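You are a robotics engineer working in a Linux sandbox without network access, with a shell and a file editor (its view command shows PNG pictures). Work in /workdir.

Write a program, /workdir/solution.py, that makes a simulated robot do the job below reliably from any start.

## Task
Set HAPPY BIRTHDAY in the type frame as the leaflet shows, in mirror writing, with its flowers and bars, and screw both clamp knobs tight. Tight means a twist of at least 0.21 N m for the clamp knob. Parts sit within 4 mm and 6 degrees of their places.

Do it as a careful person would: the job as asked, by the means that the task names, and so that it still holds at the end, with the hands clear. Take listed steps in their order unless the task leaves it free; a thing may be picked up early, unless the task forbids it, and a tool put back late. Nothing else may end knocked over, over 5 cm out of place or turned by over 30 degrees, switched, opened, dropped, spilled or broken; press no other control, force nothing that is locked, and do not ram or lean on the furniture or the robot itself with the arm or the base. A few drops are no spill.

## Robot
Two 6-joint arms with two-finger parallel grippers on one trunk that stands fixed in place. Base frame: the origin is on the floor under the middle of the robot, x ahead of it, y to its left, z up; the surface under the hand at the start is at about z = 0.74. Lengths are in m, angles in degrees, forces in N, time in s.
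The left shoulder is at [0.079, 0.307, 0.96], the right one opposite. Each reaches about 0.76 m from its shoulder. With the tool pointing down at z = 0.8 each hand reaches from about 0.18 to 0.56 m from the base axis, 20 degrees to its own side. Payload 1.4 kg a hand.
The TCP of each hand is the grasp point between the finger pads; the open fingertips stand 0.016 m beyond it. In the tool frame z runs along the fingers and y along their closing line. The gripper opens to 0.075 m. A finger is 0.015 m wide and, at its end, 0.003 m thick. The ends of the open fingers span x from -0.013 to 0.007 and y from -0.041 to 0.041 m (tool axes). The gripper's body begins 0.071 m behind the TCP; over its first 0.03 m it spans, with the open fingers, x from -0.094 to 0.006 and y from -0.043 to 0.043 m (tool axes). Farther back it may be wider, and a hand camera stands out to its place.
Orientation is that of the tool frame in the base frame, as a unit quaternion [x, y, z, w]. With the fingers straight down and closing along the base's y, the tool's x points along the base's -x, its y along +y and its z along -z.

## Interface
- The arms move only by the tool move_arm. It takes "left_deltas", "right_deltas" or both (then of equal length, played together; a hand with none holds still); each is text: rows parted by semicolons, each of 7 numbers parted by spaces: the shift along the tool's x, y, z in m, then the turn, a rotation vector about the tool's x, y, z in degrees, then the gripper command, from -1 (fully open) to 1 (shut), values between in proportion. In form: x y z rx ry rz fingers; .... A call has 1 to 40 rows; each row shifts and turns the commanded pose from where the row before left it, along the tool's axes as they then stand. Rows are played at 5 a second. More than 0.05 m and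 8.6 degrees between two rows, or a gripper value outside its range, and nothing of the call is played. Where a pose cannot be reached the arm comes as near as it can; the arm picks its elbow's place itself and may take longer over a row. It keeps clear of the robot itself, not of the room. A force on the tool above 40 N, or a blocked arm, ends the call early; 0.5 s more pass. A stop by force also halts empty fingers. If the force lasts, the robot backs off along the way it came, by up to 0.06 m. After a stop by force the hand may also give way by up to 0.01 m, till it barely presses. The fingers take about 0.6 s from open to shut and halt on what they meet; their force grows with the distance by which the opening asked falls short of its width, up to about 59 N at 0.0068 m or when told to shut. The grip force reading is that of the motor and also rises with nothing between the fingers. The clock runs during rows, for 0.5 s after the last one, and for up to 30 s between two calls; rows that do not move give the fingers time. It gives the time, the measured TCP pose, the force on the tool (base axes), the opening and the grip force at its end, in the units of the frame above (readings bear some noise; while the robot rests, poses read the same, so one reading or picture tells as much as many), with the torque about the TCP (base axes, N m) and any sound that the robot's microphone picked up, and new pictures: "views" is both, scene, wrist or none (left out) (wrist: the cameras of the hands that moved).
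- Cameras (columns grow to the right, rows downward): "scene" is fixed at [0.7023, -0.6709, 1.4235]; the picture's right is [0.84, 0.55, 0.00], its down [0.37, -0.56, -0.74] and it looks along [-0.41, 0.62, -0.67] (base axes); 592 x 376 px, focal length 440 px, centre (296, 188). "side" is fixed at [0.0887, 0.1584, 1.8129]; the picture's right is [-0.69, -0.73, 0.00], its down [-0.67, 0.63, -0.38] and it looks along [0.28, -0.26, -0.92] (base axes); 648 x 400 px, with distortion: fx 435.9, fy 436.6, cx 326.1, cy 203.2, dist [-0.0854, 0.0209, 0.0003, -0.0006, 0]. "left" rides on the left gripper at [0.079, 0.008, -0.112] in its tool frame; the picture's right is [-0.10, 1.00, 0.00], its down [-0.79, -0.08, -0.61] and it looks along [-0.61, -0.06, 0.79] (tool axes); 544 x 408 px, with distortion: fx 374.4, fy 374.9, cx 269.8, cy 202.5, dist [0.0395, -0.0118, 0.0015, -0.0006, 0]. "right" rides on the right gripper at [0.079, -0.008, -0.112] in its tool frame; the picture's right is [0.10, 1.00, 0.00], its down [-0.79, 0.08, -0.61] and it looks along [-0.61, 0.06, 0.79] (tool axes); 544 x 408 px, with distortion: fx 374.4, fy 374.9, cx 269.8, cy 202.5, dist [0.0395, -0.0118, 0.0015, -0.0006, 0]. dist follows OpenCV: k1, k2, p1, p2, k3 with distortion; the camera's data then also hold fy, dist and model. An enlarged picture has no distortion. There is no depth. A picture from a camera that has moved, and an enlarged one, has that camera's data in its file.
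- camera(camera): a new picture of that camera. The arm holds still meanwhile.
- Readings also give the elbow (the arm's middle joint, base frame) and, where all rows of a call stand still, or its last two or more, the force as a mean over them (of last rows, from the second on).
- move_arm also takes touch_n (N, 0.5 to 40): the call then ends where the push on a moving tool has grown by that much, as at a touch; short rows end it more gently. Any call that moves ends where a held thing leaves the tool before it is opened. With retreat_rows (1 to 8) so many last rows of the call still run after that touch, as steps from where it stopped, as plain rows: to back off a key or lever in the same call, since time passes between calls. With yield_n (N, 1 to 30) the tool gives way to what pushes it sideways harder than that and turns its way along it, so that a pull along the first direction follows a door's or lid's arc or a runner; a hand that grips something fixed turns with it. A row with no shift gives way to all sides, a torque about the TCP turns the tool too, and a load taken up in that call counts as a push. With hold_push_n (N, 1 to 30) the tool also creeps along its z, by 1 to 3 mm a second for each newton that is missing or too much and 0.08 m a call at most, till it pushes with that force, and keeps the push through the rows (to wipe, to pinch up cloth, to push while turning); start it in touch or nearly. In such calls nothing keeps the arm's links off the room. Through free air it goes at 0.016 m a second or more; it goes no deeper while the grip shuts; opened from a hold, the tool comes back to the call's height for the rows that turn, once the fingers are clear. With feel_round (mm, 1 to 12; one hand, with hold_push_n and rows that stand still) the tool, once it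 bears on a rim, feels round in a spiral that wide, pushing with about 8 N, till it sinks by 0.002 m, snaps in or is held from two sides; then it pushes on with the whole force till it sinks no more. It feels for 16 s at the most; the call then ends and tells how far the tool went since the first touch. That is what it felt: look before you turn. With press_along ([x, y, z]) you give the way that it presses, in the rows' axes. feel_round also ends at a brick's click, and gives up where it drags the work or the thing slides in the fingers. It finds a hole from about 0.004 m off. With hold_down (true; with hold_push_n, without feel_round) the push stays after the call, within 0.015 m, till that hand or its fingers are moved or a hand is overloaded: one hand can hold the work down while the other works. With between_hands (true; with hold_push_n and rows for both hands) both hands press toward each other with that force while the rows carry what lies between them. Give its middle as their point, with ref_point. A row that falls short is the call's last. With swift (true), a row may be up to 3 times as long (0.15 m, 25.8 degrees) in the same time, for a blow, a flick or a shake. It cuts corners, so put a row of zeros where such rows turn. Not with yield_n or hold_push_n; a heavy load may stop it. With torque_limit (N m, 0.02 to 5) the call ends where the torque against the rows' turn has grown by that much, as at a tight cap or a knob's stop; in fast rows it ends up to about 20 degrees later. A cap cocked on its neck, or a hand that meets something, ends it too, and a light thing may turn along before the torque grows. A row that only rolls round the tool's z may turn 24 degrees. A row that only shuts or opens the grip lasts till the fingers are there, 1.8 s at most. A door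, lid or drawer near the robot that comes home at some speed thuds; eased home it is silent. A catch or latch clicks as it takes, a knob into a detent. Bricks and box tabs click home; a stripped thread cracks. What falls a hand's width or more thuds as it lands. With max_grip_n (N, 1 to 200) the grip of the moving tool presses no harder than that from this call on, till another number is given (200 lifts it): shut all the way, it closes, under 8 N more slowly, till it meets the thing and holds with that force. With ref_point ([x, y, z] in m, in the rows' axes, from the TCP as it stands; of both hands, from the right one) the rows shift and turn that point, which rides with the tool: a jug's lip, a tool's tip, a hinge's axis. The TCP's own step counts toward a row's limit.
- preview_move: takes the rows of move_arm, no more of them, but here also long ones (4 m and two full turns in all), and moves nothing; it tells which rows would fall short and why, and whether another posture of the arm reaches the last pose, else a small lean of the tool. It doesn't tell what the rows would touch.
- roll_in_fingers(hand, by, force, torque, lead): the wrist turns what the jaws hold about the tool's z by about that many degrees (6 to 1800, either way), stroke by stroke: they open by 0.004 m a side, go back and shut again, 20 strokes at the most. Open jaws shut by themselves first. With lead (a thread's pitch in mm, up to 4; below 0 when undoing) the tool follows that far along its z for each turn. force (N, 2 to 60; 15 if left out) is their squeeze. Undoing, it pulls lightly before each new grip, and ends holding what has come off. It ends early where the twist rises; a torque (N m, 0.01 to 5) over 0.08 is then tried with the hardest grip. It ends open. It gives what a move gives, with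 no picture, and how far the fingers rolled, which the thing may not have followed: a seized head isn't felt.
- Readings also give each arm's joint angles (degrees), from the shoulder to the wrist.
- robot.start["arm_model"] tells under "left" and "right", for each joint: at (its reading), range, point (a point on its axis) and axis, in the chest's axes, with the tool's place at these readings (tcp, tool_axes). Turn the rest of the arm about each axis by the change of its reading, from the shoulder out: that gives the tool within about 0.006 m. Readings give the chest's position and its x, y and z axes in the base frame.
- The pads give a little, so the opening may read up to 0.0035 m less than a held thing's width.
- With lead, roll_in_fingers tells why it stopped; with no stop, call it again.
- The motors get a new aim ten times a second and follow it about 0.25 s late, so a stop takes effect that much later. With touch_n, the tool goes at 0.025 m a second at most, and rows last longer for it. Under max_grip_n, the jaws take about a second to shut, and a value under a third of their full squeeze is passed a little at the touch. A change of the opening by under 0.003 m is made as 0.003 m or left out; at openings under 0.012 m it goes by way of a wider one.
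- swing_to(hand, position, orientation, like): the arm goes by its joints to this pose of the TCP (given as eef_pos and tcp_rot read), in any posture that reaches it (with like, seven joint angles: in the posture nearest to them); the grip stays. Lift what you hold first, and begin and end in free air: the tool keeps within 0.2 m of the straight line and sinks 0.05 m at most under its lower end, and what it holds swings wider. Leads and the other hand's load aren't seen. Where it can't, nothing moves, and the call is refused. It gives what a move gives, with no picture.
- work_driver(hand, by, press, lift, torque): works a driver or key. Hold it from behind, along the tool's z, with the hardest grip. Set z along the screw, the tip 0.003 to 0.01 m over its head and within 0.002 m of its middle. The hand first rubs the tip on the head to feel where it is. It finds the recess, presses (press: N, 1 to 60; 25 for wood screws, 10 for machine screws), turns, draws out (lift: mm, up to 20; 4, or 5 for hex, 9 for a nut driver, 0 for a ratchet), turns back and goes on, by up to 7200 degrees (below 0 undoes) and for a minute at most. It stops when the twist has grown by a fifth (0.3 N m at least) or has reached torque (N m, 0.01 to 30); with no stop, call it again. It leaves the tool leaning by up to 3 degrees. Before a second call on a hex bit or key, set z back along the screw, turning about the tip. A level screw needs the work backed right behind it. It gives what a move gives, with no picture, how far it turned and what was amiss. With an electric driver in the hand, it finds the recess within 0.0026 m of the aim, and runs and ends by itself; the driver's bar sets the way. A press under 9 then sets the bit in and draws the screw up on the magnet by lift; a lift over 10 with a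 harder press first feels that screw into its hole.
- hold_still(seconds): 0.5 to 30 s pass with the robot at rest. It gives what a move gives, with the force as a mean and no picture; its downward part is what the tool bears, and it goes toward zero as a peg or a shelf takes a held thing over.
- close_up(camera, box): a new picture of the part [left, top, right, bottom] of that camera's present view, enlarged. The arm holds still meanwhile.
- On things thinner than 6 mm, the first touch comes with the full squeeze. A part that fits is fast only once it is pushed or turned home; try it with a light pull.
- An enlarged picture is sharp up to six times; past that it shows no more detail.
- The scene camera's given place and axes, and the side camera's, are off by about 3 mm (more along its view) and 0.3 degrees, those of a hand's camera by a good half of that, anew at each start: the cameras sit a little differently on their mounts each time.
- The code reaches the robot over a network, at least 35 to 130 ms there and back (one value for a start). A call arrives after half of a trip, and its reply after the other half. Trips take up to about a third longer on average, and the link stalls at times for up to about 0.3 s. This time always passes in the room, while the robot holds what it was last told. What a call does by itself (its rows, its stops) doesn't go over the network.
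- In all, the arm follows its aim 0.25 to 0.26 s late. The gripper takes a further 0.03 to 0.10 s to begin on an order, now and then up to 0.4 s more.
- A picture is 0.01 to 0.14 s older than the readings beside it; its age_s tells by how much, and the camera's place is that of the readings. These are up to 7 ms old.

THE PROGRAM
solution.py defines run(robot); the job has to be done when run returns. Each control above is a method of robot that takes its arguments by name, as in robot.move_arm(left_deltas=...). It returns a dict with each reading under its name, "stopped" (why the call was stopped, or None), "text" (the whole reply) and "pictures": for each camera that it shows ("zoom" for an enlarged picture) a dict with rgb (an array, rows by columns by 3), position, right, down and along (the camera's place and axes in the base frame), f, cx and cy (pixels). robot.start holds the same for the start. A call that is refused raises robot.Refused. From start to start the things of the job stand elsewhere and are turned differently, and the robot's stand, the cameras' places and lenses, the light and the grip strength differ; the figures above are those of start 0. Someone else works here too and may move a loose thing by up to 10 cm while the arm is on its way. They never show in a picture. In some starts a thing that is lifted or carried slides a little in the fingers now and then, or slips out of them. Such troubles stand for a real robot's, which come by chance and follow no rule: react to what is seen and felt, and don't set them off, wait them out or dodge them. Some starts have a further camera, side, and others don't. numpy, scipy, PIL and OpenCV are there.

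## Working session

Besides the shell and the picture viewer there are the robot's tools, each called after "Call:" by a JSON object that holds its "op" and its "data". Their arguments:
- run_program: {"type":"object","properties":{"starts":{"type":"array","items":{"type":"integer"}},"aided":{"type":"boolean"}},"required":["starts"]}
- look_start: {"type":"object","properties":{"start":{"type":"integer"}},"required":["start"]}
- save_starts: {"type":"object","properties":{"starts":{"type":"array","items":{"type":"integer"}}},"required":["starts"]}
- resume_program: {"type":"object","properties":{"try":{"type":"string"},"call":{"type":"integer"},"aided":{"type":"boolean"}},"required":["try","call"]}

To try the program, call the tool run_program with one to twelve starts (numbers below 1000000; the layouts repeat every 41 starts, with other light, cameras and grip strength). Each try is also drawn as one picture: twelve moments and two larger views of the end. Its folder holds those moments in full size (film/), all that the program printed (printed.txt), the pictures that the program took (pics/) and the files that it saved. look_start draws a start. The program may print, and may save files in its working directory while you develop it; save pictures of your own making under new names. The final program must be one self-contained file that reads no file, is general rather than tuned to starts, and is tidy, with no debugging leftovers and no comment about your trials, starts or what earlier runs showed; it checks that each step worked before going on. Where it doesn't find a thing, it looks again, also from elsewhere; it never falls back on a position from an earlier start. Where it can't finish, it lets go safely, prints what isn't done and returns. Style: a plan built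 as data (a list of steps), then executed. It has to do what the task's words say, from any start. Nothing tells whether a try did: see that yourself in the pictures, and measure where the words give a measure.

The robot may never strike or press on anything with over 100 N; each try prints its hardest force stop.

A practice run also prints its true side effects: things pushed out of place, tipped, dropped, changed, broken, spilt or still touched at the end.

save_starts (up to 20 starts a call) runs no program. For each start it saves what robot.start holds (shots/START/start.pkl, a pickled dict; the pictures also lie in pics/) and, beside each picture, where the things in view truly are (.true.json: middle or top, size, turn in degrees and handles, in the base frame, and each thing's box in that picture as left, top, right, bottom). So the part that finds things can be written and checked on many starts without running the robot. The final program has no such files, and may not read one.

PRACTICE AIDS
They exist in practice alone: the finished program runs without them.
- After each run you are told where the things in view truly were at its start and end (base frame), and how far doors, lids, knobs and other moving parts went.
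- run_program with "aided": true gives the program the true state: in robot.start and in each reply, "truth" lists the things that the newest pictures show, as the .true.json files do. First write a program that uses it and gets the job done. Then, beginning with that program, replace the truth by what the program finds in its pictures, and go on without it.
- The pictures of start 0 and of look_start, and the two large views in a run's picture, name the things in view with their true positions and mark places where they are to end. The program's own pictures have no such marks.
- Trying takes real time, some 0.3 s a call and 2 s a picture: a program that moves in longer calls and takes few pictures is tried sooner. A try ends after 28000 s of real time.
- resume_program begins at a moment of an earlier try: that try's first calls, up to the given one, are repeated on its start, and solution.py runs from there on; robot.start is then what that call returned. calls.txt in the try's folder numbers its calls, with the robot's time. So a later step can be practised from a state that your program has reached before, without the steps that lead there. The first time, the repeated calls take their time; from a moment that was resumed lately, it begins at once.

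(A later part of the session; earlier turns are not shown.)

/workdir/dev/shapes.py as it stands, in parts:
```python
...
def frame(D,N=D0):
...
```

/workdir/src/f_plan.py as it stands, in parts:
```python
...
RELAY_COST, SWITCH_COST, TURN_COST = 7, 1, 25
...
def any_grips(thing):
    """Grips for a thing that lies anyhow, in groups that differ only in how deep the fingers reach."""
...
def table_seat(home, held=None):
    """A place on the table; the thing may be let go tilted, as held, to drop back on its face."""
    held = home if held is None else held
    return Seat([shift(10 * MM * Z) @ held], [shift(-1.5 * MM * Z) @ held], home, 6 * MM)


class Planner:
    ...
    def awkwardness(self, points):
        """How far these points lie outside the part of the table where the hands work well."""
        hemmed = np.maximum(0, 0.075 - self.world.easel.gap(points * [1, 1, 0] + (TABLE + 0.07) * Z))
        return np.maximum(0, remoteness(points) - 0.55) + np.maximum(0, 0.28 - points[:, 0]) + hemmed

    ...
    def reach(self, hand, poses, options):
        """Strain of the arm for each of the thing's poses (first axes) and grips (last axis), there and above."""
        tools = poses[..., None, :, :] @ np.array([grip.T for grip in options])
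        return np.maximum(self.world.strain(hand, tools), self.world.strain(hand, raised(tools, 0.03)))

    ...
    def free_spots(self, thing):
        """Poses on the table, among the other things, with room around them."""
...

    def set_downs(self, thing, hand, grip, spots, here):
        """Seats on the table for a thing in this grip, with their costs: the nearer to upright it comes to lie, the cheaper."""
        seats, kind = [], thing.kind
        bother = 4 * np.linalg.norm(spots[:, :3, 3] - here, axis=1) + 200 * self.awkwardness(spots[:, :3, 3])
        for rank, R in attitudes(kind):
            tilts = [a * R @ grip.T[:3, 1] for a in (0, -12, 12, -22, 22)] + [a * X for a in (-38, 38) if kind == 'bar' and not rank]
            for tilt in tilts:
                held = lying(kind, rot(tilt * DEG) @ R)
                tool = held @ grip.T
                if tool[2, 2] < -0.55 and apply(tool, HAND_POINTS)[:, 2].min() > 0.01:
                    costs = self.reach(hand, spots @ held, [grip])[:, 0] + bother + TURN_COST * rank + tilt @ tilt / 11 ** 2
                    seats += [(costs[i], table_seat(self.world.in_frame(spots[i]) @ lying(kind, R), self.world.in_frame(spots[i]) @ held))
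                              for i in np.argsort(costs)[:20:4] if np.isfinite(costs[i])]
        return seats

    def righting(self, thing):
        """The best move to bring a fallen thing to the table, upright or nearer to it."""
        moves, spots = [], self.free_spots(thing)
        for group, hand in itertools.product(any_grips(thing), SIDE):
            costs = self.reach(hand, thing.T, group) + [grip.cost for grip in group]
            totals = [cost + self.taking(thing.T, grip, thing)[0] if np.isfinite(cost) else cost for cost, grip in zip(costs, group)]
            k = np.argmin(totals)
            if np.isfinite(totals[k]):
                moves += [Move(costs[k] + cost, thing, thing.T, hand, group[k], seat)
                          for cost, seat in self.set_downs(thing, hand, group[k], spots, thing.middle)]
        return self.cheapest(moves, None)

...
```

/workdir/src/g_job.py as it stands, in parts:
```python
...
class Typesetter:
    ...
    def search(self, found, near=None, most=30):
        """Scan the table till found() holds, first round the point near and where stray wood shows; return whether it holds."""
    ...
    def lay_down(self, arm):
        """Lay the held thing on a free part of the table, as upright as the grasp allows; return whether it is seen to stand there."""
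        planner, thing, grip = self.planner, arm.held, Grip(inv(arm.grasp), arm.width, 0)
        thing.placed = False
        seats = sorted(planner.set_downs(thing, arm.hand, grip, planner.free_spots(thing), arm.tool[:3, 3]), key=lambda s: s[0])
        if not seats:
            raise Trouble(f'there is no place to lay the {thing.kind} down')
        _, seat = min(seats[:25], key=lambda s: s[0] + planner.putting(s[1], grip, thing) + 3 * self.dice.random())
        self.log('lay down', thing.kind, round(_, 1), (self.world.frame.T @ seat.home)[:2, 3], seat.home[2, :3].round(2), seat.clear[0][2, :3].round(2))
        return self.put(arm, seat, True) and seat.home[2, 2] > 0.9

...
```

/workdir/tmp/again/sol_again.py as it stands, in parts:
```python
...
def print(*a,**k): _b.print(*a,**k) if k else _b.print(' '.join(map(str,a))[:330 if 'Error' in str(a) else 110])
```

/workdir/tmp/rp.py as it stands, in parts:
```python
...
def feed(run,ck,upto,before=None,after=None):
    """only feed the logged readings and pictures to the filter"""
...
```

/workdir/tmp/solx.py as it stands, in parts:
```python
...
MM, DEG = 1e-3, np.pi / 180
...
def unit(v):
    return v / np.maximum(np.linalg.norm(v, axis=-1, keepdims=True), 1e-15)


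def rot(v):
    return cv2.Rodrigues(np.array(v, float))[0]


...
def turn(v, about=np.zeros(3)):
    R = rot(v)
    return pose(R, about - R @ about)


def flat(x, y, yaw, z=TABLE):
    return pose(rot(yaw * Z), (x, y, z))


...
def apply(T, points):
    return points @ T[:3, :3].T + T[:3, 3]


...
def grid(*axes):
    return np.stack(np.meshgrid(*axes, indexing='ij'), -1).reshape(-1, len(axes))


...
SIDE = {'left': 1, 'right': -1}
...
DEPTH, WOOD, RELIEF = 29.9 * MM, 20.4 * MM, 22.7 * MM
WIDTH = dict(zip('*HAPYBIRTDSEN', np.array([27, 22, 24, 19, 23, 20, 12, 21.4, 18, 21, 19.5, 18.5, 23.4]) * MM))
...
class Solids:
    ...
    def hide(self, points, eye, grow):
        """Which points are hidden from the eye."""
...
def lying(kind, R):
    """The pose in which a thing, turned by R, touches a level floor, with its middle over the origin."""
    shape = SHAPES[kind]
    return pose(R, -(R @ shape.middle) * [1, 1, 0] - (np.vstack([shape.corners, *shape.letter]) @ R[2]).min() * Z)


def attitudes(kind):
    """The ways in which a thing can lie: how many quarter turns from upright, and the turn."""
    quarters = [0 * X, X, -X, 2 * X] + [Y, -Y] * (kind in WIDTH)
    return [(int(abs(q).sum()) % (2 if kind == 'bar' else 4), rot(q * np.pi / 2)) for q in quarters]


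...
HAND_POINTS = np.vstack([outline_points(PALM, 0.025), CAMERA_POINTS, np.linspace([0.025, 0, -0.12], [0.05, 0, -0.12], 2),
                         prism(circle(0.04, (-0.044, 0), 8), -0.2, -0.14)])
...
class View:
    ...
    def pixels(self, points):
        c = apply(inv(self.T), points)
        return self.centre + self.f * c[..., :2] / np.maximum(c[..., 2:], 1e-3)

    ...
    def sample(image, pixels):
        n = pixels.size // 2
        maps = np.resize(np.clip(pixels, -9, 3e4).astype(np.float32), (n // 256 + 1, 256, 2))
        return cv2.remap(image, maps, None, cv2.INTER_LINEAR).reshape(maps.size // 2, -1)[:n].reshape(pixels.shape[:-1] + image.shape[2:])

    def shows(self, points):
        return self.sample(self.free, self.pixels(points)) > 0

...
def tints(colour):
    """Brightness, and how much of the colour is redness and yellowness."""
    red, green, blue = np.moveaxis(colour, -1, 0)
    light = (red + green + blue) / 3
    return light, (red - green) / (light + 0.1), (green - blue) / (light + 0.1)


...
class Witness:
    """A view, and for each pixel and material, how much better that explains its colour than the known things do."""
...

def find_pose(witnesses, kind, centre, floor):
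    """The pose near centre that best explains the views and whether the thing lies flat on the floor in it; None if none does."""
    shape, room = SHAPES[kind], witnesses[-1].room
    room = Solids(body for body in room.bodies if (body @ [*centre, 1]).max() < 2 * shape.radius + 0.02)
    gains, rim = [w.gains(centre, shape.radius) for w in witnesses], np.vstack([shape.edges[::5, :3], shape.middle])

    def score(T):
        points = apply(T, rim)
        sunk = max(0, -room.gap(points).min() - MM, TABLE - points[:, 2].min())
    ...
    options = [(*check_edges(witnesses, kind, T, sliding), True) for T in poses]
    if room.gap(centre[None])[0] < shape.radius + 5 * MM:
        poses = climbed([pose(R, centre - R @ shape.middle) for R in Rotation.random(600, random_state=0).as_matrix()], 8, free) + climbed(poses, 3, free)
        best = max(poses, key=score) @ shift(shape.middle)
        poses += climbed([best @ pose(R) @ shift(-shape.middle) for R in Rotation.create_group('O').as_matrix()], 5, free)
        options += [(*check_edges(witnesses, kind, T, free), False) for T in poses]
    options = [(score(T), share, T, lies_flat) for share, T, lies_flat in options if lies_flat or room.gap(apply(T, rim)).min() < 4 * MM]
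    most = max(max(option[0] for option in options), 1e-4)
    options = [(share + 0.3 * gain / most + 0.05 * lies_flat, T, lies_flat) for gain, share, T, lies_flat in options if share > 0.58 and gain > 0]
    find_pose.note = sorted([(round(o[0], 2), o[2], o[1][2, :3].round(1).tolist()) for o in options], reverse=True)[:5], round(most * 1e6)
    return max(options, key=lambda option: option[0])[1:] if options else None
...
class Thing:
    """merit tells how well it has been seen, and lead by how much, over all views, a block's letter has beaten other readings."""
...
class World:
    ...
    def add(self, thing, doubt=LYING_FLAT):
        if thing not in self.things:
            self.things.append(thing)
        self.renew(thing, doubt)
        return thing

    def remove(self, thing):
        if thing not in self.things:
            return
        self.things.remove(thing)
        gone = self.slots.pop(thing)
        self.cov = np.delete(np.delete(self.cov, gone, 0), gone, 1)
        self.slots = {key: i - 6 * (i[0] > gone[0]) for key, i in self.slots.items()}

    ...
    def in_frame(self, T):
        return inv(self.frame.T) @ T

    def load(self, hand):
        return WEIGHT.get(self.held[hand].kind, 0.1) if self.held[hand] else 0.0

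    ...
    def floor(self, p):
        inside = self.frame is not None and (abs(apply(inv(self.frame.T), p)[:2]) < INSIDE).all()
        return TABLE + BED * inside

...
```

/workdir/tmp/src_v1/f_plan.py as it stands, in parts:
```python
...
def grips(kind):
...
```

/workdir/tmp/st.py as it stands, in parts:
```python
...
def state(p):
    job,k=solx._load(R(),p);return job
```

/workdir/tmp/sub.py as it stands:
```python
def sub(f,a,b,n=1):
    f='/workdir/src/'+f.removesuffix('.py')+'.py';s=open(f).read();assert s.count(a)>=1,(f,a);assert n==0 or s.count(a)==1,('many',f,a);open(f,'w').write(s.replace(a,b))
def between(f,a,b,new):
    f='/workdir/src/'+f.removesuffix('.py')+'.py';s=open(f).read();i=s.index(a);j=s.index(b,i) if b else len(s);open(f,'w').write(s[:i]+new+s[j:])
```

View /workdir/tmp/a.png

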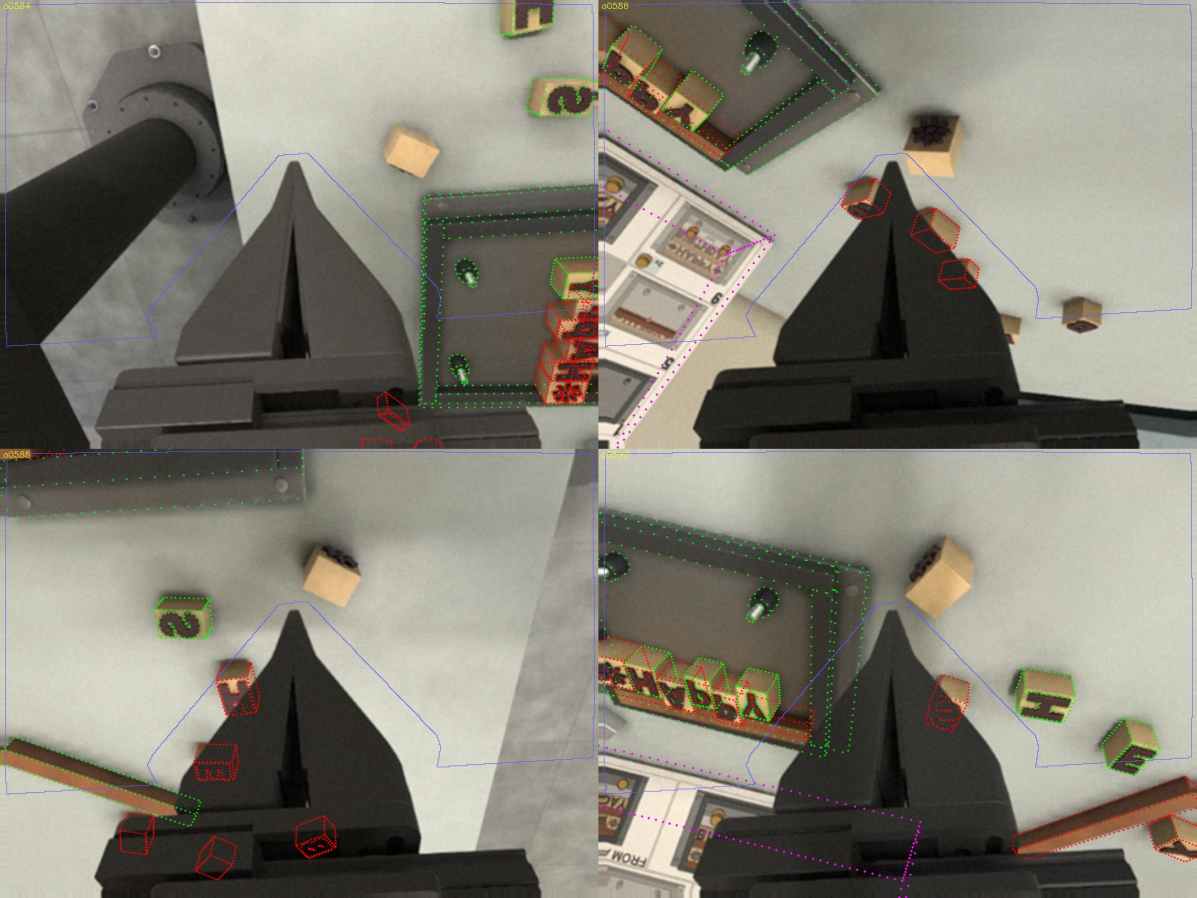

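```bash
cd /workdir; sed -n '1,163p;244,268p;330,355p' src/c_vision.py
```

```text
# ---------------------------------------------------------------- pictures

def camera_pose(picture):
    return pose(np.array([picture[axis] for axis in ('right', 'down', 'along')]).T, picture['position'])


class View:
    """A picture without distortion. T is the camera's pose; free marks the pixels that show the room."""

    def __init__(self, picture, hand):
        self.hand, self.rgb, self.f = hand, picture['rgb'], picture['f']
        self.centre = np.array([picture['cx'], picture['cy']]) - 0.5
        self.size = self.rgb.shape[1::-1]
        self.free = np.ones(self.rgb.shape[:2], np.uint8)
        if picture.get('dist') is not None:
            square = np.array([[self.f, 0, self.centre[0]], [0, self.f, self.centre[1]], [0, 0, 1]])
            lens = square.copy()
            lens[1, 1] = picture['fy']
            maps = cv2.initUndistortRectifyMap(lens, np.array(picture['dist'], float), None, square, self.size, cv2.CV_32FC1)
            self.rgb = cv2.remap(self.rgb, *maps, cv2.INTER_CUBIC, borderMode=cv2.BORDER_REPLICATE)
            self.free = cv2.remap(self.free, *maps, cv2.INTER_NEAREST)
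        self.T = self.colour = self.tone = self.things = None

    @property
    def eye(self):
        return self.T[:3, 3]

    def balance(self, grey):
        """Express the colours in terms of the table's."""
        self.colour = cv2.GaussianBlur(self.rgb.astype(np.float32), (0, 0), 0.7) / np.float32(grey)
        self.tone = cv2.transform(self.colour, np.float32([[1, 0, -1], [1 / 3, 1 / 3, 1 / 3]]))

    def pixels(self, points):
        c = apply(inv(self.T), points)
        return self.centre + self.f * c[..., :2] / np.maximum(c[..., 2:], 1e-3)

    def on_plane(self, pixels, z):
        rays = np.c_[(pixels - self.centre) / self.f, np.ones(len(pixels))] @ self.T[:3, :3].T
        return self.eye + rays * ((z - self.eye[2]) / np.minimum(rays[:, 2], -1e-3))[:, None]

    @staticmethod
    def sample(image, pixels):
        n = pixels.size // 2
        maps = np.resize(np.clip(pixels, -9, 3e4).astype(np.float32), (n // 256 + 1, 256, 2))
        return cv2.remap(image, maps, None, cv2.INTER_LINEAR).reshape(maps.size // 2, -1)[:n].reshape(pixels.shape[:-1] + image.shape[2:])

    def shows(self, points):
        return self.sample(self.free, self.pixels(points)) > 0

    def detail(self, points):
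        """Pixels to the millimetre on a level surface at these points, in the worse direction."""
        sight = self.eye - points
        return self.f * MM * sight[..., 2] / (sight ** 2).sum(-1)

    def cover(self, corners):
        cv2.fillConvexPoly(self.free, cv2.convexHull(np.clip(self.pixels(corners), -1e4, 1e4).astype(np.int32)), 0)

    def from_above(self, z, step, least_detail):
        """The plane at height z as a map (rows along x): its points, their colours, and where it is seen."""
        coarse = grid(*[np.arange(a, b, 0.01) for a, b in WORK_AREA.T], [z])
        coarse = coarse[self.shows(coarse) & (self.detail(coarse) > least_detail)]
        if len(coarse) < 4:
            return None
        xs, ys = [np.arange(a - 0.02, b + 0.02, step) for a, b in zip(coarse.min(0)[:2], coarse.max(0))]
        points = grid(xs, ys, [z]).reshape(len(xs), len(ys), 3)
        pixels = self.pixels(points)
        blur = 0.4 * step / MM * np.median(self.detail(coarse))
        return points, self.sample(cv2.GaussianBlur(self.colour, (0, 0), blur), pixels), self.sample(self.free, pixels) > 0


@dataclass
class Fit:
    """A pose found from edges. For a small nudge d its cost is d.info.d - 2 pull.d.

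    shown is the share of the edges, or of the letter's, that lay in view, and share that of these which were found;
    telling is the same for the edges that tell most: a block's letter, or those across a bar; amiss is the share of those not found.
    """
    T: np.ndarray
    info: np.ndarray
    pull: np.ndarray
    shown: float
    share: float
    telling: float
    amiss: float
    count: int


LEGIBLE = np.sin(35 * DEG)


def seen_edges(view, shape, T, others):
    """The shape's edge points that the view shows (points, strides, outward directions, looks), and their share."""
    E, eye = shape.edges, apply(inv(T), view.eye)
    sight = unit(eye - E[:, :3])
    a, b = (sight * E[:, 6:9]).sum(1), (sight * E[:, 9:12]).sum(1)
    near = np.minimum(a, b)
    look = np.where(near <= 0, E[:, 12], np.where(near > 0.15, E[:, 13], NONE))
    look[(look == INK) & (unit(eye - shape.middle)[2] < LEGIBLE)] = NONE
    keep = np.flatnonzero((np.maximum(a, b) > 0) & (look != NONE))
    keep = keep[~shape.solids.hide(E[keep, :3], eye, -0.2 * MM)]
    points = apply(T, E[keep, :3])
    shown = view.shows(points) & ~others.hide(points, view.eye, 1.5 * MM)
    share, keep = max(shown.mean(), shown[look[keep] == INK].sum() / max((look[keep] == INK).sum(), 12)), keep[shown]
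    return E[keep, :3], E[keep, 3:6], E[keep, 6:9] + E[keep, 9:12], look[keep], share


def edge_profiles(view, edges, T, reach):
    """Edge strength across each edge point, the edges' normals, and pixels moved for a nudge of T."""
    R = T[:3, :3]
    arms, strides, outward, look = edges[0] @ R.T, edges[1] @ R.T, edges[2] @ R.T, edges[3][:, None]
    points = arms + T[:3, 3]
    at = view.pixels(points)
    along = view.pixels(points + strides / 2) - view.pixels(points - strides / 2)
    normal = unit(along[:, ::-1] * [1, -1] + 1e-9)
    normal *= np.where(((view.pixels(points + 1e-4 * outward) - at) * normal).sum(1) < 0, -1, 1)[:, None]
    lanes = at[:, None] + np.array([-.3, -.1, .1, .3])[:, None] * along[:, None]
    spots = lanes[:, :, None] + np.arange(-reach - 1, reach + 2)[:, None] * normal[:, None, None]
    tone, free = view.sample(view.tone, spots).mean(1), view.sample(view.free, spots).min(1)
    warm, light = np.moveaxis(tone[:, 2:] - tone[:, :-2], -1, 0)
    strength = np.where(look == WARM, -3 * warm, np.where(look == INK, light, np.hypot(light, 2 * warm)))
    strength = np.maximum(strength, 0) / np.maximum(tone[..., 1].mean(1, keepdims=True), 0.15) * free[:, 2:] * free[:, :-2]
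    c = apply(inv(view.T), points)
    rate = (view.f / c[:, 2:] * np.c_[normal, -(normal * c[:, :2]).sum(1) / c[:, 2]]) @ view.T[:3, :3].T
    return strength, normal, np.c_[rate, np.cross(arms, rate)]


def nearest_peaks(strength, expected, width):
    reach = strength.shape[1] // 2
    a, b, c = strength[:, :-2], strength[:, 1:-1], strength[:, 2:]
    places = np.arange(1 - reach, reach) + 0.5 * (a - c) / np.minimum(a - 2 * b + c, -1e-6)
    trust = ((b >= c) & (b > a) & (a > 0) & (c > 0)) * b / (b + 0.12) * np.exp(-0.5 * ((places - expected[:, None]) / width) ** 2)
    best = np.arange(len(strength)), trust.argmax(1)
    return np.where(trust[best] > 0, places[best], 0), trust[best]


def fit_edges(view, shape, T, doubt, play, others):
    """Slide a shape onto the picture's edges from T, whose covariance is doubt, seeking as far as play."""
    stiffness, moved = np.linalg.inv(doubt), np.zeros(6)
    first = int(np.clip(2 + play * view.f / np.linalg.norm(apply(T, shape.middle) - view.eye), 5, 24))
    for reach, widths in ((first, (first / 4 + 1, 3, 2)), (6, (2, 1.5)), (4, (1.5, 1.2))):
        edges = seen_edges(view, shape, T, others)
        if len(edges[0]) < 12:
            return None
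        strength, normal, J = edge_profiles(view, edges, T, reach)
        expected = np.zeros(len(J))
        if not moved.any():
            slides = grid(*[np.arange(1 - reach, reach)] * 2)
            slides = slides[np.hypot(*slides.T) < reach]
            hits = (strength / (strength + 0.12))[np.arange(len(J)), np.rint(slides @ normal.T).astype(int) + reach]
            expected = normal @ slides[(hits.mean(1) - 0.05 * (slides ** 2).sum(1) / reach ** 2).argmax()]
        for width in widths:
            found, trust = nearest_peaks(strength, expected, width)
            info = J.T @ (J * trust[:, None]) / 2
            d = np.linalg.solve(info + stiffness, J.T @ (trust * found) / 2 - stiffness @ moved)
            expected = J @ d
        T, moved = nudge(T, d), moved + d
    good = (trust > 0.2) & (abs(found - expected) < 1.2)
    ink = edges[3] == INK
    share = min(part.mean() for part in (good, good[ink], good[~ink]) if len(part) >= 12)
    telling = good[ink if shape.letter else abs(unit(edges[1])[:, 0]) < 0.5]
    return Fit(T, info, J.T @ (trust * (found - expected)) / 2, edges[4], share, telling.sum() / max(len(telling), 20),
               1 - telling.mean() if len(telling) >= 4 else np.nan, good.sum())

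def read_letter(view, T):
    """How well each letter, as it stands and turned round, matches the top of a block at T; the relief's sides count as ink."""
    cell, reach, slack = 0.5 * MM, 36, 4

    def draw(layers):
        fine = np.zeros((4 * reach + 2,) * 2, np.float32)
        for loops in layers:
            cv2.fillPoly(fine, [np.rint(8 * (p[:, ::-1] / cell + reach) + 2).astype(np.int32) for p in loops], 1, shift=2)
        return cv2.resize(fine, None, fx=0.5, fy=0.5, interpolation=cv2.INTER_AREA)

    def sharpened(image):
        return image - 0.7 * cv2.GaussianBlur(image, (0, 0), 5)

    line = np.arange(-reach - slack, reach + slack + 1) * cell
    colour = view.sample(view.colour, view.pixels(apply(T, grid(line, line, [RELIEF])))).reshape(len(line), -1, 3)
    shade = sharpened(np.log(colour[..., 1] + 0.1) + 2 * np.clip(tints(colour)[2], -0.02, 0.17))
    eye = apply(inv(T), view.eye)
    slant, blur, scores = eye[:2] * (RELIEF - WOOD) / (eye[2] - WOOD), np.hypot(0.5, 1.6 / view.detail(T[:3, 3])), {}
    for kind, way in [(kind, way) for kind in WIDTH for way in (1, -1)[:2 - (kind in TWO_WAYS)]]:
        ink = draw([[way * loop + share * slant for loop in glyph(kind)] for share in np.linspace(0, 1, 4)])
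        top = draw([[rectangle(WIDTH[kind], DEPTH, slant)]]) > 0.9
        pattern = -sharpened(cv2.GaussianBlur(ink, (0, 0), blur))
        scores[kind, way] = cv2.matchTemplate(shade, pattern, cv2.TM_CCOEFF_NORMED, mask=top.astype(np.uint8)).max()
    return scores

# ---------------------------------------------------------------- finding a thing that lies anyhow

BARE, IRON, STEEL, MAPLE, INKED, CHERRY, BRASS = range(7)
MATERIAL = {'frame': IRON, 'clamp': STEEL, 'bar': CHERRY, 'knob': BRASS, **dict.fromkeys(WIDTH, MAPLE)}
# For each material: the means and scatters of its log brightness, redness and yellowness.
COLOURS = np.float32([[0, 0, 0, .22, .012, .015], [-.55, .03, -.03, .45, .02, .035], [-.1, .04, 0, .35, .025, .05],
                      [-.35, .18, .2, .35, .035, .045], [-1, .28, 0, .3, .06, .055], [-.65, .41, .21, .3, .06, .045],
                      [-.65, .31, .54, .45, .08, .1]])


def sketch(view, kind, T):
    """The materials that a thing at T shows: a patch of the picture, and the slices where it lies."""
    shape = SHAPES[kind]
    groups = shape.hulls + shape.letter
    pixels = np.clip(view.pixels(apply(T, np.vstack(groups))), -3e3, 3e3)
    low, high = [np.clip(p, 0, view.size).astype(int) for p in (pixels.min(0), pixels.max(0) + 2)]
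    patch = np.zeros((high - low)[::-1], np.uint8)
    groups = np.split(np.rint(4 * (pixels - low)).astype(np.int32), np.cumsum([len(g) for g in groups])[:-1])
    n, half = len(shape.hulls), len(shape.letter) // 2
    layers = [([cv2.convexHull(g)], MATERIAL[kind]) for g in groups[:n]] + [(groups[n:n + half], INKED), (groups[n + half:], INKED)]
    for loops, material in layers[::1 if (view.eye - T[:3, 3]) @ T[:3, 2] > WOOD else -1]:
        if loops and patch.size:
            cv2.fillPoly(patch, loops, material, shift=2)
    return patch, (slice(low[1], high[1]), slice(low[0], high[0]))
```

```bash
cd /workdir; cat tmp/rp.py tmp/st.py tmp/sub.py; ls dev; ls runs/041_start51/*.pkl | tr '\n' ' '; sed -n 205,211p src/c_vision.py; grep -l "located" runs/*/out.txt | tr '\n' ' '
```

```text
import sys,os,pickle,glob
sys.path.insert(0,'/workdir/tmp');sys.path.insert(0,'/workdir/dev')
from st import *
import solx,again
def rp(run,ck,upto,patch=None,pics=False):
    """replay from checkpoint ck to call upto with the present sources"""
    d='/workdir/runs/'+run;fake=again.Fake(d,upto)
    def skip(r):
        for name in r.get('pictures',{}): fake.files.remove(next(f for f in fake.files if f.endswith('_'+name+'.png')))
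    for _ in range(ck):
        n,k,r=pickle.load(fake.f);skip(r)
    fake.k=ck
    os.makedirs('/workdir/tmp/again',exist_ok=True);os.chdir('/workdir/tmp/again')
    rec=solx._Rec(fake);job,k=solx._load(rec,d+'/s%04d.pkl'%ck)
    if not pics: solx.Typesetter.look=solx._look
    if patch: patch(job)
    try:
        for step in PLAN[k:]:
            if solx._carry(job,step): break
    except again.End as e: print('replay:',e)
    os.chdir('/workdir');return job
def feed(run,ck,upto,before=None,after=None):
    """only feed the logged readings and pictures to the filter"""
    d='/workdir/runs/'+run;fake=again.Fake(d,upto)
    for _ in range(ck):
        n,k,r=pickle.load(fake.f)
        for name in r.get('pictures',{}): fake.files.remove(next(f for f in fake.files if f.endswith('_'+name+'.png')))
    os.makedirs('/workdir/tmp/again',exist_ok=True);os.chdir('/workdir/tmp/again')
    job,k=solx._load(R(),d+'/s%04d.pkl'%ck)
    solx.Arm.picture=lambda s:View(s.robot.camera(s.hand)["pictures"][s.hand],s.hand)
    if before: before(job)
    for n in range(ck+1,upto+1):
        name,kw,r=pickle.load(fake.f);r=fake.fat(r) if 'refused' not in r else r;job.robot.n=n
        if name=='camera' and kw['camera'] in SIDE:
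            job.robot.camera=lambda camera:r;print('call',n);seen=job.look(job.arms[kw['camera']])
            if after: after(job,n,job.arms[kw['camera']],seen)
        elif name!='camera' and 'refused' not in r:
            job.arms[next((k[:-7] for k in kw if k.endswith('_deltas')),kw.get('hand'))].read(r)
    os.chdir('/workdir');return job
import sys,os,time,pickle,shutil
sys.path.insert(0,'/workdir/tmp')
src=''.join(open(f).read() for f in sorted(__import__('glob').glob('/workdir/src/*.py'))+['/workdir/dev/rec.py','/workdir/dev/ckpt.py'])
open('/workdir/tmp/solx.py','w').write(src)
from solx import *
import solx
class R:
    class Refused(Exception): pass
def state(p):
    job,k=solx._load(R(),p);return job
def sub(f,a,b,n=1):
    f='/workdir/src/'+f.removesuffix('.py')+'.py';s=open(f).read();assert s.count(a)>=1,(f,a);assert n==0 or s.count(a)==1,('many',f,a);open(f,'w').write(s.replace(a,b))
def between(f,a,b,new):
    f='/workdir/src/'+f.removesuffix('.py')+'.py';s=open(f).read();i=s.index(a);j=s.index(b,i) if b else len(s);open(f,'w').write(s[:i]+new+s[j:])
again.py
build.sh
ckpt.py
drop.py
e1.py
e2.py
e3.py
e4.py
e5.py
findonly.py
full.py
kin.py
load.py
mkstates.py
mont.py
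ortho.py
rec.py
replay.py
resume.py
s.sh
shapes.py
t.sh
trk.py
x1.py
x2.py
x3.py
x4.py
x5.py
x6.py
x7.py
x8.py
runs/041_start51/log.pkl runs/041_start51/s0000.pkl runs/041_start51/s0020.pkl runs/041_start51/s0061.pkl runs/041_start51/s0353.pkl runs/041_start51/s0378.pkl runs/041_start51/s0404.pkl runs/041_start51/s0425.pkl runs/041_start51/s0454.pkl runs/041_start51/s0477.pkl runs/041_start51/s0514.pkl runs/041_start51/s0537.pkl runs/041_start51/s1605.pkl def tints(colour):
    """Brightness, and how much of the colour is redness and yellowness."""
    red, green, blue = np.moveaxis(colour, -1, 0)
    light = (red + green + blue) / 3
    return light, (red - green) / (light + 0.1), (green - blue) / (light + 0.1)


runs/022_start6/out.txt runs/023_start10/out.txt runs/023_start3/out.txt runs/023_start4/out.txt runs/027_start17/out.txt runs/027_start19/out.txt runs/027_start4/out.txt runs/030_start11/out.txt runs/031_start10/out.txt runs/033_start10/out.txt runs/040_start51/out.txt runs/040_start53/out.txt runs/041_start51/out.txt 
```

```bash
cd /workdir; cat dev/again.py; cat > tmp/w1.py <<'E'
# collect the witnesses of each locate of a run
from rp import *
import re
run='041_start51'
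loc={int(l.split()[0]):l for l in open('/workdir/runs/'+run+'/out.txt') if ' located ' in l}
out=[];views=[]
def after(job,n,arm,seen):
    w=job.world
    views.append((n,arm.view,[Thing(t.kind,t.T.copy()) for t in w.things if t.sure and not(t.kind=='*' and not t.placed)]))
    if n in loc:
        c=np.array(re.search(r'\[([^\]]*)\]',loc[n]).group(1).split(),float)
        out.append((n,c,views[-4:],w.easel,w.floor(c)))
import io,contextlib
solx.Typesetter.look=solx._look
with contextlib.redirect_stdout(io.StringIO()):
    feed(run,537,1100,None,after)
pickle.dump(out,open('/workdir/tmp/wit.pkl','wb'));print(len(out))
E
cd tmp; time python3 w1.py
```

```text
"""replay a logged run with the present solution.py (or the run's own with -o); output goes to tmp/again"""
import sys,os,pickle,shutil,cv2,glob
class End(BaseException): pass
class Fake:
    replaying=True
    class Refused(Exception): pass
    def __init__(s,d,upto=1e9):
        s.files=sorted(glob.glob(d+'/pics/*.png'),key=lambda f:int(os.path.basename(f).split('_')[0]))
        s.f=open(d+'/log.pkl','rb');s.start=s.fat(pickle.load(s.f));s.k=0;s.upto=upto
    def fat(s,r):
        for name,p in r.get('pictures',{}).items():
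            f=next(f for f in s.files if f.endswith('_'+name+'.png'));s.files.remove(f)
            if p['rgb'] is None: p['rgb']=cv2.imread(f)[...,::-1].copy()
        return r
    def __getattr__(s,name):
        def call(**kw):
            if s.k>=s.upto: raise End('upto')
            try: n,k,r=pickle.load(s.f)
            except EOFError: raise End('end of log')
            s.k+=1
            if n!=name or set(k)!=set(kw): raise End('call %d differs: %s %s'%(s.k,n,name))
            if 'refused' in r: raise s.Refused(r['refused'])
            return s.fat(r)
        return call
def again(d,upto=1e9,own=True,patch=None,pics=True):
    d=os.path.abspath(d);src=d+'/solution.py' if own else '/workdir/solution.py'
    o='/workdir/tmp/again'+os.environ.get('J','');shutil.rmtree(o,ignore_errors=True);os.makedirs(o);shutil.copy(src,o+'/sol_again.py')
    sys.path.insert(0,o);sys.modules.pop('sol_again',None);import importlib;importlib.invalidate_caches();import sol_again as S
    os.chdir(o);jobs=[]
    init=S.Typesetter.__init__
    def ini(self,robot): init(self,robot);jobs.append(self)
    S.Typesetter.__init__=ini
    if not pics: S.Typesetter.look=S._look
    if patch: patch(S)
    try: S.run(Fake(d,upto))
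    except End as e: print('replay:',e)
    os.chdir('/workdir')
    return S,jobs[0]
if __name__=='__main__': again(sys.argv[1],own='-n' not in sys.argv)
21
real	0m30.610s
user	0m40.663s
sys	0m2.973s
```

```bash
cd /workdir; cat > tmp/e50.py <<'E'
from sub import *
sub('c_vision','''def find_pose(witnesses''','''def inkiness(witnesses, T, kind):
    """How clearly the views show ink (up to 1) or bare wood (down to -1) where a block at T has its letter."""
    points, sign = apply(T, grid(np.linspace(-0.3, 0.3, 7) * WIDTH[kind], np.linspace(-0.3, 0.3, 7) * DEPTH, [WOOD])), 0
    for w in witnesses:
        slant = unit(w.view.eye - points.mean(0)) @ T[:3, 2]
        if slant > 0.1 and (w.view.shows(points) & ~w.room.hide(points, w.view.eye, 0)).all():
            yellow = np.percentile(tints(w.view.sample(w.view.colour, w.view.pixels(points)))[2], 25)
            sign += np.clip((0.11 - yellow) / 0.06, -1, 1) * min(1, slant / 0.4)
    return np.clip(sign, -1, 1)


def find_pose(witnesses''')
sub('c_vision','''    options = [(share + 0.3 * gain / most + 0.05 * lies_flat, T, lies_flat) for gain, share, T, lies_flat in options if share > 0.58 and gain > 0]
''','''    options = [(share + 0.3 * gain / most + 0.05 * lies_flat + (0.15 * inkiness(witnesses, T, kind) if kind in WIDTH else 0), T, lies_flat)
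               for gain, share, T, lies_flat in options if share > 0.58 and gain > 0]
''')
E
cd tmp; python3 e50.py; cat > w2.py <<'E'
from st import *
for n,c,views,easel,floor in pickle.load(open('wit.pkl','rb')):
    ws=[Witness(v,t,easel) for _,v,t in views]
    t0=time.time();r=find_pose(ws,'*',c,floor)
    if r is None: print(n,None);continue
    T=r[0]
    def ys(T):
        o=[];points=apply(T, grid(np.linspace(-0.3, 0.3, 7) * .027, np.linspace(-0.3, 0.3, 7) * DEPTH, [WOOD]))
        for w in ws:
            s=unit(w.view.eye-points.mean(0))@T[:3,2]
            if s>.1:o.append('%.2f:%.2f'%(s,np.percentile(tints(w.view.sample(w.view.colour, w.view.pixels(points)))[2], 25)))
        return o
    F=T@turn(np.pi*X,WOOD/2*Z)
    print(n,T[:3,2].round(1),[float(x[0]) for x in find_pose.note[0]],ys(T),ys(F),'%.1f'%(time.time()-t0))
E
python3 w2.py
```

```text
565 [-0.   0.1  1. ] [1.27, 1.27, 1.27, 1.27, 1.27] ['0.95:0.00', '0.81:-0.01', '0.74:0.04', '0.97:-0.01'] [] 5.0
590 [-0.5 -0.9 -0. ] [1.32, 1.32, 1.32, 1.32, 1.19] ['0.67:0.00', '0.22:0.00', '0.19:0.01'] ['0.15:0.15'] 2.2
615 [ 0. -0. -1.] [1.3, 1.3] [] ['0.91:0.21', '0.76:0.21', '0.76:0.24', '0.94:0.19'] 1.8
644 [1. 0. 0.] [1.36, 1.36, 1.35, 1.35, 1.1] ['0.20:0.03'] ['0.47:0.20', '0.23:0.14'] 2.9
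668 [ 1.  0. -0.] [1.41, 1.41, 1.41, 1.41, 1.14] ['0.31:0.01', '0.15:0.04'] ['0.24:0.17', '0.19:0.16'] 2.1
692 [ 1.  0. -0.] [1.3, 1.3, 1.3, 1.3, 1.3] ['0.18:0.05'] ['0.49:0.20', '0.54:0.20'] 2.0
716 [-0.9  0.5 -0. ] [1.4, 1.4, 1.4, 1.4, 1.27] ['0.52:-0.01', '0.56:-0.01'] [] 2.3
740 [-0.9  0.5 -0. ] [1.39, 1.39, 1.39, 1.39, 1.07] ['0.28:-0.02', '0.28:-0.02'] ['0.36:0.21'] 2.4
768 [-0.  0.  1.] [1.27, 1.24, 1.24, 0.93, 0.93] ['0.95:-0.00', '0.76:0.01', '0.75:-0.02', '0.64:-0.02'] [] 2.7
793 [-0.5  0.9 -0. ] [1.36, 1.36, 1.36, 1.36, 1.09] ['0.60:-0.00'] ['0.45:0.22'] 2.3
817 [ 0. -1. -0.] [1.29, 1.29, 1.29, 1.29, 1.29] [] ['0.29:0.18', '0.56:0.22'] 2.6
845 [-0. -0.  1.] [1.27, 1.27, 1.2, 1.2, 0.89] ['0.87:0.02', '0.75:0.00', '0.89:-0.03', '0.93:0.01'] [] 2.2
870 [-0.5 -0.9 -0. ] [1.27, 1.27, 1.27, 1.27, 1.23] ['0.24:-0.02', '0.54:-0.01', '0.17:0.02'] [] 2.3
895 [ 0. -0. -1.] [1.33, 1.33, 1.33, 0.91, 0.91] [] ['0.91:0.26', '0.80:0.21', '0.81:0.24', '0.71:0.20'] 2.3
919 [ 0.9  0.5 -0. ] [1.36, 1.36, 1.36, 1.36, 1.12] ['0.17:0.02'] ['0.41:0.19', '0.10:0.13'] 2.1
943 [-0.  1. -0.] [1.32, 1.32, 1.32, 1.32, 1.06] ['0.66:-0.01'] ['0.37:0.20'] 2.2
976 [ 0. -0. -1.] [1.32, 1.32, 0.93] [] ['0.95:0.17', '0.80:0.20', '0.75:0.18', '0.78:0.21'] 2.1
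1003 [ 0.8 -0.5 -0. ] [1.42, 1.42, 1.42, 1.42, 1.17] ['0.19:0.04', '0.31:0.04'] ['0.41:0.21'] 2.2
1028 [ 0.9 -0.5 -0. ] [1.35, 1.35, 1.35, 1.35, 1.34] ['0.19:0.06'] ['0.27:0.18', '0.64:0.21', '0.20:0.18'] 2.2
1058 [ 0.9 -0.5 -0. ] [1.26, 1.26, 1.26, 1.26, 0.97] ['0.12:0.13'] ['0.23:0.17', '0.58:0.20'] 2.4
1085 [-0.5  0.9 -0. ] [1.41, 1.41, 1.41, 1.41, 1.41] ['0.26:-0.01', '0.23:0.01'] ['0.61:0.24', '0.27:0.18'] 2.2
```

```bash
cd /workdir; cat > tmp/e51.py <<'E'
from sub import *
between('c_vision','def inkiness','def find_pose','''def inkiness(witnesses, kind, T):
    """How clearly the views show ink on the face of a block at T and bare wood on its foot, from -1 to 1."""
    sign, middle = 0, grid(np.linspace(-0.3, 0.3, 7) * WIDTH[kind], np.linspace(-0.3, 0.3, 7) * DEPTH, [0])
    for w, (z, side) in itertools.product(witnesses, ((WOOD, 1), (0, -1))):
        points = apply(T, middle + z * Z)
        slant = side * unit(w.view.eye - points.mean(0)) @ T[:3, 2]
        if slant > 0.14 and (w.view.shows(points) & ~w.room.hide(points, w.view.eye, 0)).all():
            yellow = np.percentile(tints(w.view.sample(w.view.colour, w.view.pixels(points)))[2], 25)
            sign += side * np.clip((0.11 - yellow) / 0.06, -1, 1) * min(1, slant / 0.4)
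    return np.clip(sign, -1, 1)


''')
sub('c_vision','0.15 * inkiness(witnesses, T, kind)','0.2 * inkiness(witnesses, kind, T)')
E
cd tmp; python3 e51.py; sed -i 's/print(n,T\[:3,2\].round(1).*/print(n,r[1],T[:3,2].round(1),[(float(x[0]),x[2]) for x in find_pose.note[0]][-1],float(find_pose.note[0][0][0]),round(inkiness(ws,"*",T),2))/' w2.py; python3 w2.py
```

```text
565 False [-0.   0.1  1. ] (1.32, [-0.1, 0.0, 1.0]) 1.32 1.0
590 True [-0.5 -0.9 -0. ] (1.18, [1.0, 0.0, 0.0]) 1.37 1.0
615 True [ 0. -0. -1.] (1.5, [-0.0, -0.0, -1.0]) 1.5 1.0
644 True [1. 0. 0.] (1.22, [1.0, 0.0, 0.0]) 1.48 1.0
668 True [ 1.  0. -0.] (1.19, [1.0, 0.0, 0.0]) 1.46 1.0
692 True [ 1.  0. -0.] (1.44, [-0.0, -1.0, -0.0]) 1.44 1.0
716 True [-0.9  0.5 -0. ] (1.2, [1.0, -0.0, 0.0]) 1.45 1.0
740 True [-0.9  0.5 -0. ] (1.01, [0.0, 1.0, 0.0]) 1.44 1.0
768 True [-0.  0.  1.] (1.02, [-0.0, -1.0, -0.0]) 1.32 1.0
793 True [-0.5  0.9 -0. ] (1.14, [1.0, -0.0, 0.0]) 1.41 1.0
817 True [ 0. -1. -0.] (1.49, [-0.0, -1.0, -0.0]) 1.49 1.0
845 True [-0. -0.  1.] (0.69, [-0.0, 0.0, -1.0]) 1.32 1.0
870 True [-0.5 -0.9 -0. ] (1.03, [-0.0, 1.0, -0.0]) 1.32 1.0
895 True [ 0. -0. -1.] (1.11, [-1.0, 0.0, -0.0]) 1.53 1.0
919 True [ 0.9  0.5 -0. ] (1.21, [1.0, 0.0, 0.0]) 1.5 1.0
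943 True [-0.  1. -0.] (1.0, [0.0, 1.0, -0.0]) 1.37 1.0
976 True [ 0. -0. -1.] (1.13, [0.0, 0.0, -1.0]) 1.52 1.0
1003 True [ 0.8 -0.5 -0. ] (1.22, [1.0, 0.0, 0.0]) 1.47 1.0
1028 True [ 0.9 -0.5 -0. ] (1.48, [-0.0, -1.0, -0.0]) 1.48 1.0
1058 True [ 0.9 -0.5 -0. ] (1.19, [1.0, 0.0, -0.0]) 1.48 1.0
1085 True [-0.5  0.9 -0. ] (1.46, [-0.0, -1.0, -0.0]) 1.46 1.0
```

```bash
cd /workdir; cat > tmp/e52.py <<'E'
from sub import *
between('f_plan','    def set_downs(self','    def righting','''    def turning(self, kind, R, spots):
        """For a thing on its side at each of these spots, the least strain of a grip that can stand it up."""
        T = lying(kind, R)
        options = [grips[0] for grips in any_grips(Thing(kind, T)) if grips[0].T[2, 2] < -0.45]
        return np.min([self.reach(hand, spots @ T, options).min(1) for hand in SIDE], 0)

    def resting_places(self, thing, here):
        """For each way in which a thing can lie: the turn, the free spots and their costs; the nearer to upright, the cheaper."""
        kind, spots = thing.kind, self.free_spots(thing)
        bother = 4 * np.linalg.norm(spots[:, :3, 3] - here, axis=1) + 200 * self.awkwardness(spots[:, :3, 3])
        return [(R, spots, bother + TURN_COST * rank + (np.minimum(self.turning(kind, R, spots), TURN_COST) if rank == 1 else 0))
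                for rank, R in attitudes(kind)]

    def set_downs(self, kind, hand, grip, places):
        """Seats at these resting places for a thing in this grip, with their costs."""
        seats = []
        for R, spots, bother in places:
            tilts = [a * R @ grip.T[:3, 1] for a in (0, -12, 12, -22, 22)] + [a * X for a in (-38, 38) if kind == 'bar' and abs(R[2, 2]) > 0.5]
            for tilt in tilts:
                held = lying(kind, rot(tilt * DEG) @ R)
                tool = held @ grip.T
                if tool[2, 2] < -0.55 and apply(tool, HAND_POINTS)[:, 2].min() > 0.01:
                    costs = self.reach(hand, spots @ held, [grip])[:, 0] + bother + tilt @ tilt / 11 ** 2
                    seats += [(costs[i], table_seat(self.world.in_frame(spots[i]) @ lying(kind, R), self.world.in_frame(spots[i]) @ held))
                              for i in np.argsort(costs)[:20:4] if np.isfinite(costs[i])]
        return seats

''')
sub('f_plan','moves, spots = [], self.free_spots(thing)\n        for group','moves, places = [], self.resting_places(thing, thing.middle)\n        for group')
sub('f_plan','self.set_downs(thing, hand, group[k], spots, thing.middle)','self.set_downs(thing.kind, hand, group[k], places)')
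sub('g_job','planner.set_downs(thing, arm.hand, grip, planner.free_spots(thing), arm.tool[:3, 3])','planner.set_downs(thing.kind, arm.hand, grip, planner.resting_places(thing, arm.tool[:3, 3]))')
E
cd tmp; python3 e52.py; cat > w3.py <<'E'
from st import *
job=state('/workdir/runs/041_start51/s0537.pkl');w=job.world;P=job.planner
rng=np.random.default_rng(0)
for kind in ['*','I','A','knob','bar','clamp']:
  for rank,R in attitudes(kind):
    if not rank: continue
    hist=[]
    for trial in range(3):
        T=flat(.45,.14+.02*trial,rng.uniform(0,6.3))@lying(kind,R);cs=[];t0=time.time()
        for n in range(6):
            if (abs(T[2,2]) if kind=='bar' else T[2,2])>.9: break
            th=w.add(Thing(kind,T,1.0,1.0));m=P.righting(th);w.remove(th)
            if m is None: cs.append(None);break
            cs.append(round(float(m.cost)));T=w.frame.T@m.seat.home
        hist.append((cs,round(time.time()-t0)))
    print(kind,rank,R[2].round(),hist,flush=True)
E
timeout 560 python3 w3.py
```

```text
* 1 [0. 1. 0.] [([2], 1), ([25, 2], 3), ([25, 2], 3)]
* 1 [ 0. -1.  0.] [([2], 1), ([25, 2], 3), ([2], 2)]
* 2 [ 0.  0. -1.] [([27, 3], 3), ([27, 2], 3), ([27, 2], 2)]
* 1 [-1.  0.  0.] [([25, 2], 3), ([25, 2], 3), ([25, 2], 3)]
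* 1 [1. 0. 0.] [([2], 1), ([2], 1), ([2], 1)]
I 1 [0. 1. 0.] [([25, 2], 3), ([2], 1), ([2], 1)]
I 1 [ 0. -1.  0.] [([2], 2), ([2], 2), ([2], 1)]
I 2 [ 0.  0. -1.] [([27, 3], 3), ([27, 3], 3), ([27, 2], 3)]
I 1 [-1.  0.  0.] [([4], 1), ([4], 1), ([26, 3], 3)]
I 1 [1. 0. 0.] [([4], 1), ([3], 2), ([4], 1)]
A 1 [0. 1. 0.] [([2], 2), ([3], 2), ([25, 2], 2)]
A 1 [ 0. -1.  0.] [([25, 2], 4), ([6], 1), ([2], 1)]
A 2 [ 0.  0. -1.] [([27, 3], 3), ([27, 2], 4), ([27, 2], 3)]
A 1 [-1.  0.  0.] [([2], 1), ([2], 1), ([2], 1)]
A 1 [1. 0. 0.] [([25, 2], 3), ([25, 2], 2), ([25, 2], 2)]
knob 1 [0. 1. 0.] [([2], 2), ([25, 2], 3), ([2], 2)]
knob 1 [ 0. -1.  0.] [([2], 2), ([6], 2), ([15], 1)]
knob 2 [ 0.  0. -1.] [([30, 3], 4), ([28, 3], 5), ([30, 2], 4)]Traceback (most recent call last):
  File "/workdir/tmp/w3.py", line 12, in <module>
    th=w.add(Thing(kind,T,1.0,1.0));m=P.righting(th);w.remove(th)
                                      ~~~~~~~~~~^^^^
  File "/workdir/tmp/solx.py", line 1900, in righting
    moves, places = [], self.resting_places(thing, thing.middle)
                        ~~~~~~~~~~~~~~~~~~~^^^^^^^^^^^^^^^^^^^^^
  File "/workdir/tmp/solx.py", line 1881, in resting_places
    return [(R, spots, bother + TURN_COST * rank + (np.minimum(self.turning(kind, R, spots), TURN_COST) if rank == 1 else 0))
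                                                               ~~~~~~~~~~~~^^^^^^^^^^^^^^^^
  File "/workdir/tmp/solx.py", line 1875, in turning
    return np.min([self.reach(hand, spots @ T, options).min(1) for hand in SIDE], 0)
                   ~~~~~~~~~~^^^^^^^^^^^^^^^^^^^^^^^^^^
  File "/workdir/tmp/solx.py", line 1789, in reach
    tools = poses[..., None, :, :] @ np.array([grip.T for grip in options])
            ~~~~~~~~~~~~~~~~~~~~~~~^~~~~~~~~~~~~~~~~~~~~~~~~~~~~~~~~~~~~~~~
ValueError: matmul: Input operand 1 has a mismatch in its core dimension 0, with gufunc signature (n?,k),(k,m?)->(n?,m?) (size 0 is different from 4)
```

```bash
cd /workdir/tmp; cat > e53.py <<'E'
from sub import *
sub('f_plan','''        return [(R, spots, bother + TURN_COST * rank + (np.minimum(self.turning(kind, R, spots), TURN_COST) if rank == 1 else 0))
                for rank, R in attitudes(kind)]''','''        return [(R, spots, bother + TURN_COST * rank + (self.turning(kind, R, spots) if rank == 1 and kind != 'bar' else 0))
                for rank, R in attitudes(kind)]''')
sub('f_plan','''        return np.min([self.reach(hand, spots @ T, options).min(1) for hand in SIDE], 0)''','''        return np.min([self.reach(hand, spots @ T, options) for hand in SIDE], (0, 2), initial=TURN_COST)''')
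E
python3 e53.py; sed -i "s/\['\*','I','A','knob','bar','clamp'\]/['A','bar','clamp']/" w3.py; timeout 560 python3 w3.py
```

```text
A 1 [0. 1. 0.] [([2], 1), ([25, 2], 3), ([25, 2], 2)]
A 1 [ 0. -1.  0.] [([2], 1), ([25, 2], 2), ([2], 1)]
A 2 [ 0.  0. -1.] [([27, 3], 3), ([27, 2], 2), ([27, 2], 3)]
A 1 [-1.  0.  0.] [([25, 2], 3), ([25, 2], 2), ([25, 2], 3)]
A 1 [1. 0. 0.] [([2], 1), ([2], 1), ([2], 1)]
bar 1 [0. 1. 0.] [([25, 25, 25, 25, 25, 25], 9), ([25, 25, 25, 25, 25, 25], 9), ([25, 25, 25, 25, 25, 25], 9)]
bar 1 [ 0. -1.  0.] [([25, 25, 25, 25, 25, 25], 9), ([25, 25, 25, 25, 25, 25], 9), ([25, 25, 25, 25, 25, 25], 9)]
clamp 1 [0. 1. 0.] [([25, 2], 2), ([2], 1), ([2], 1)]
clamp 1 [ 0. -1.  0.] [([25, 2], 2), ([2], 1), ([2], 1)]
clamp 2 [ 0.  0. -1.] [([28, 2], 2), ([29, 2], 2), ([29, 2], 2)]
```

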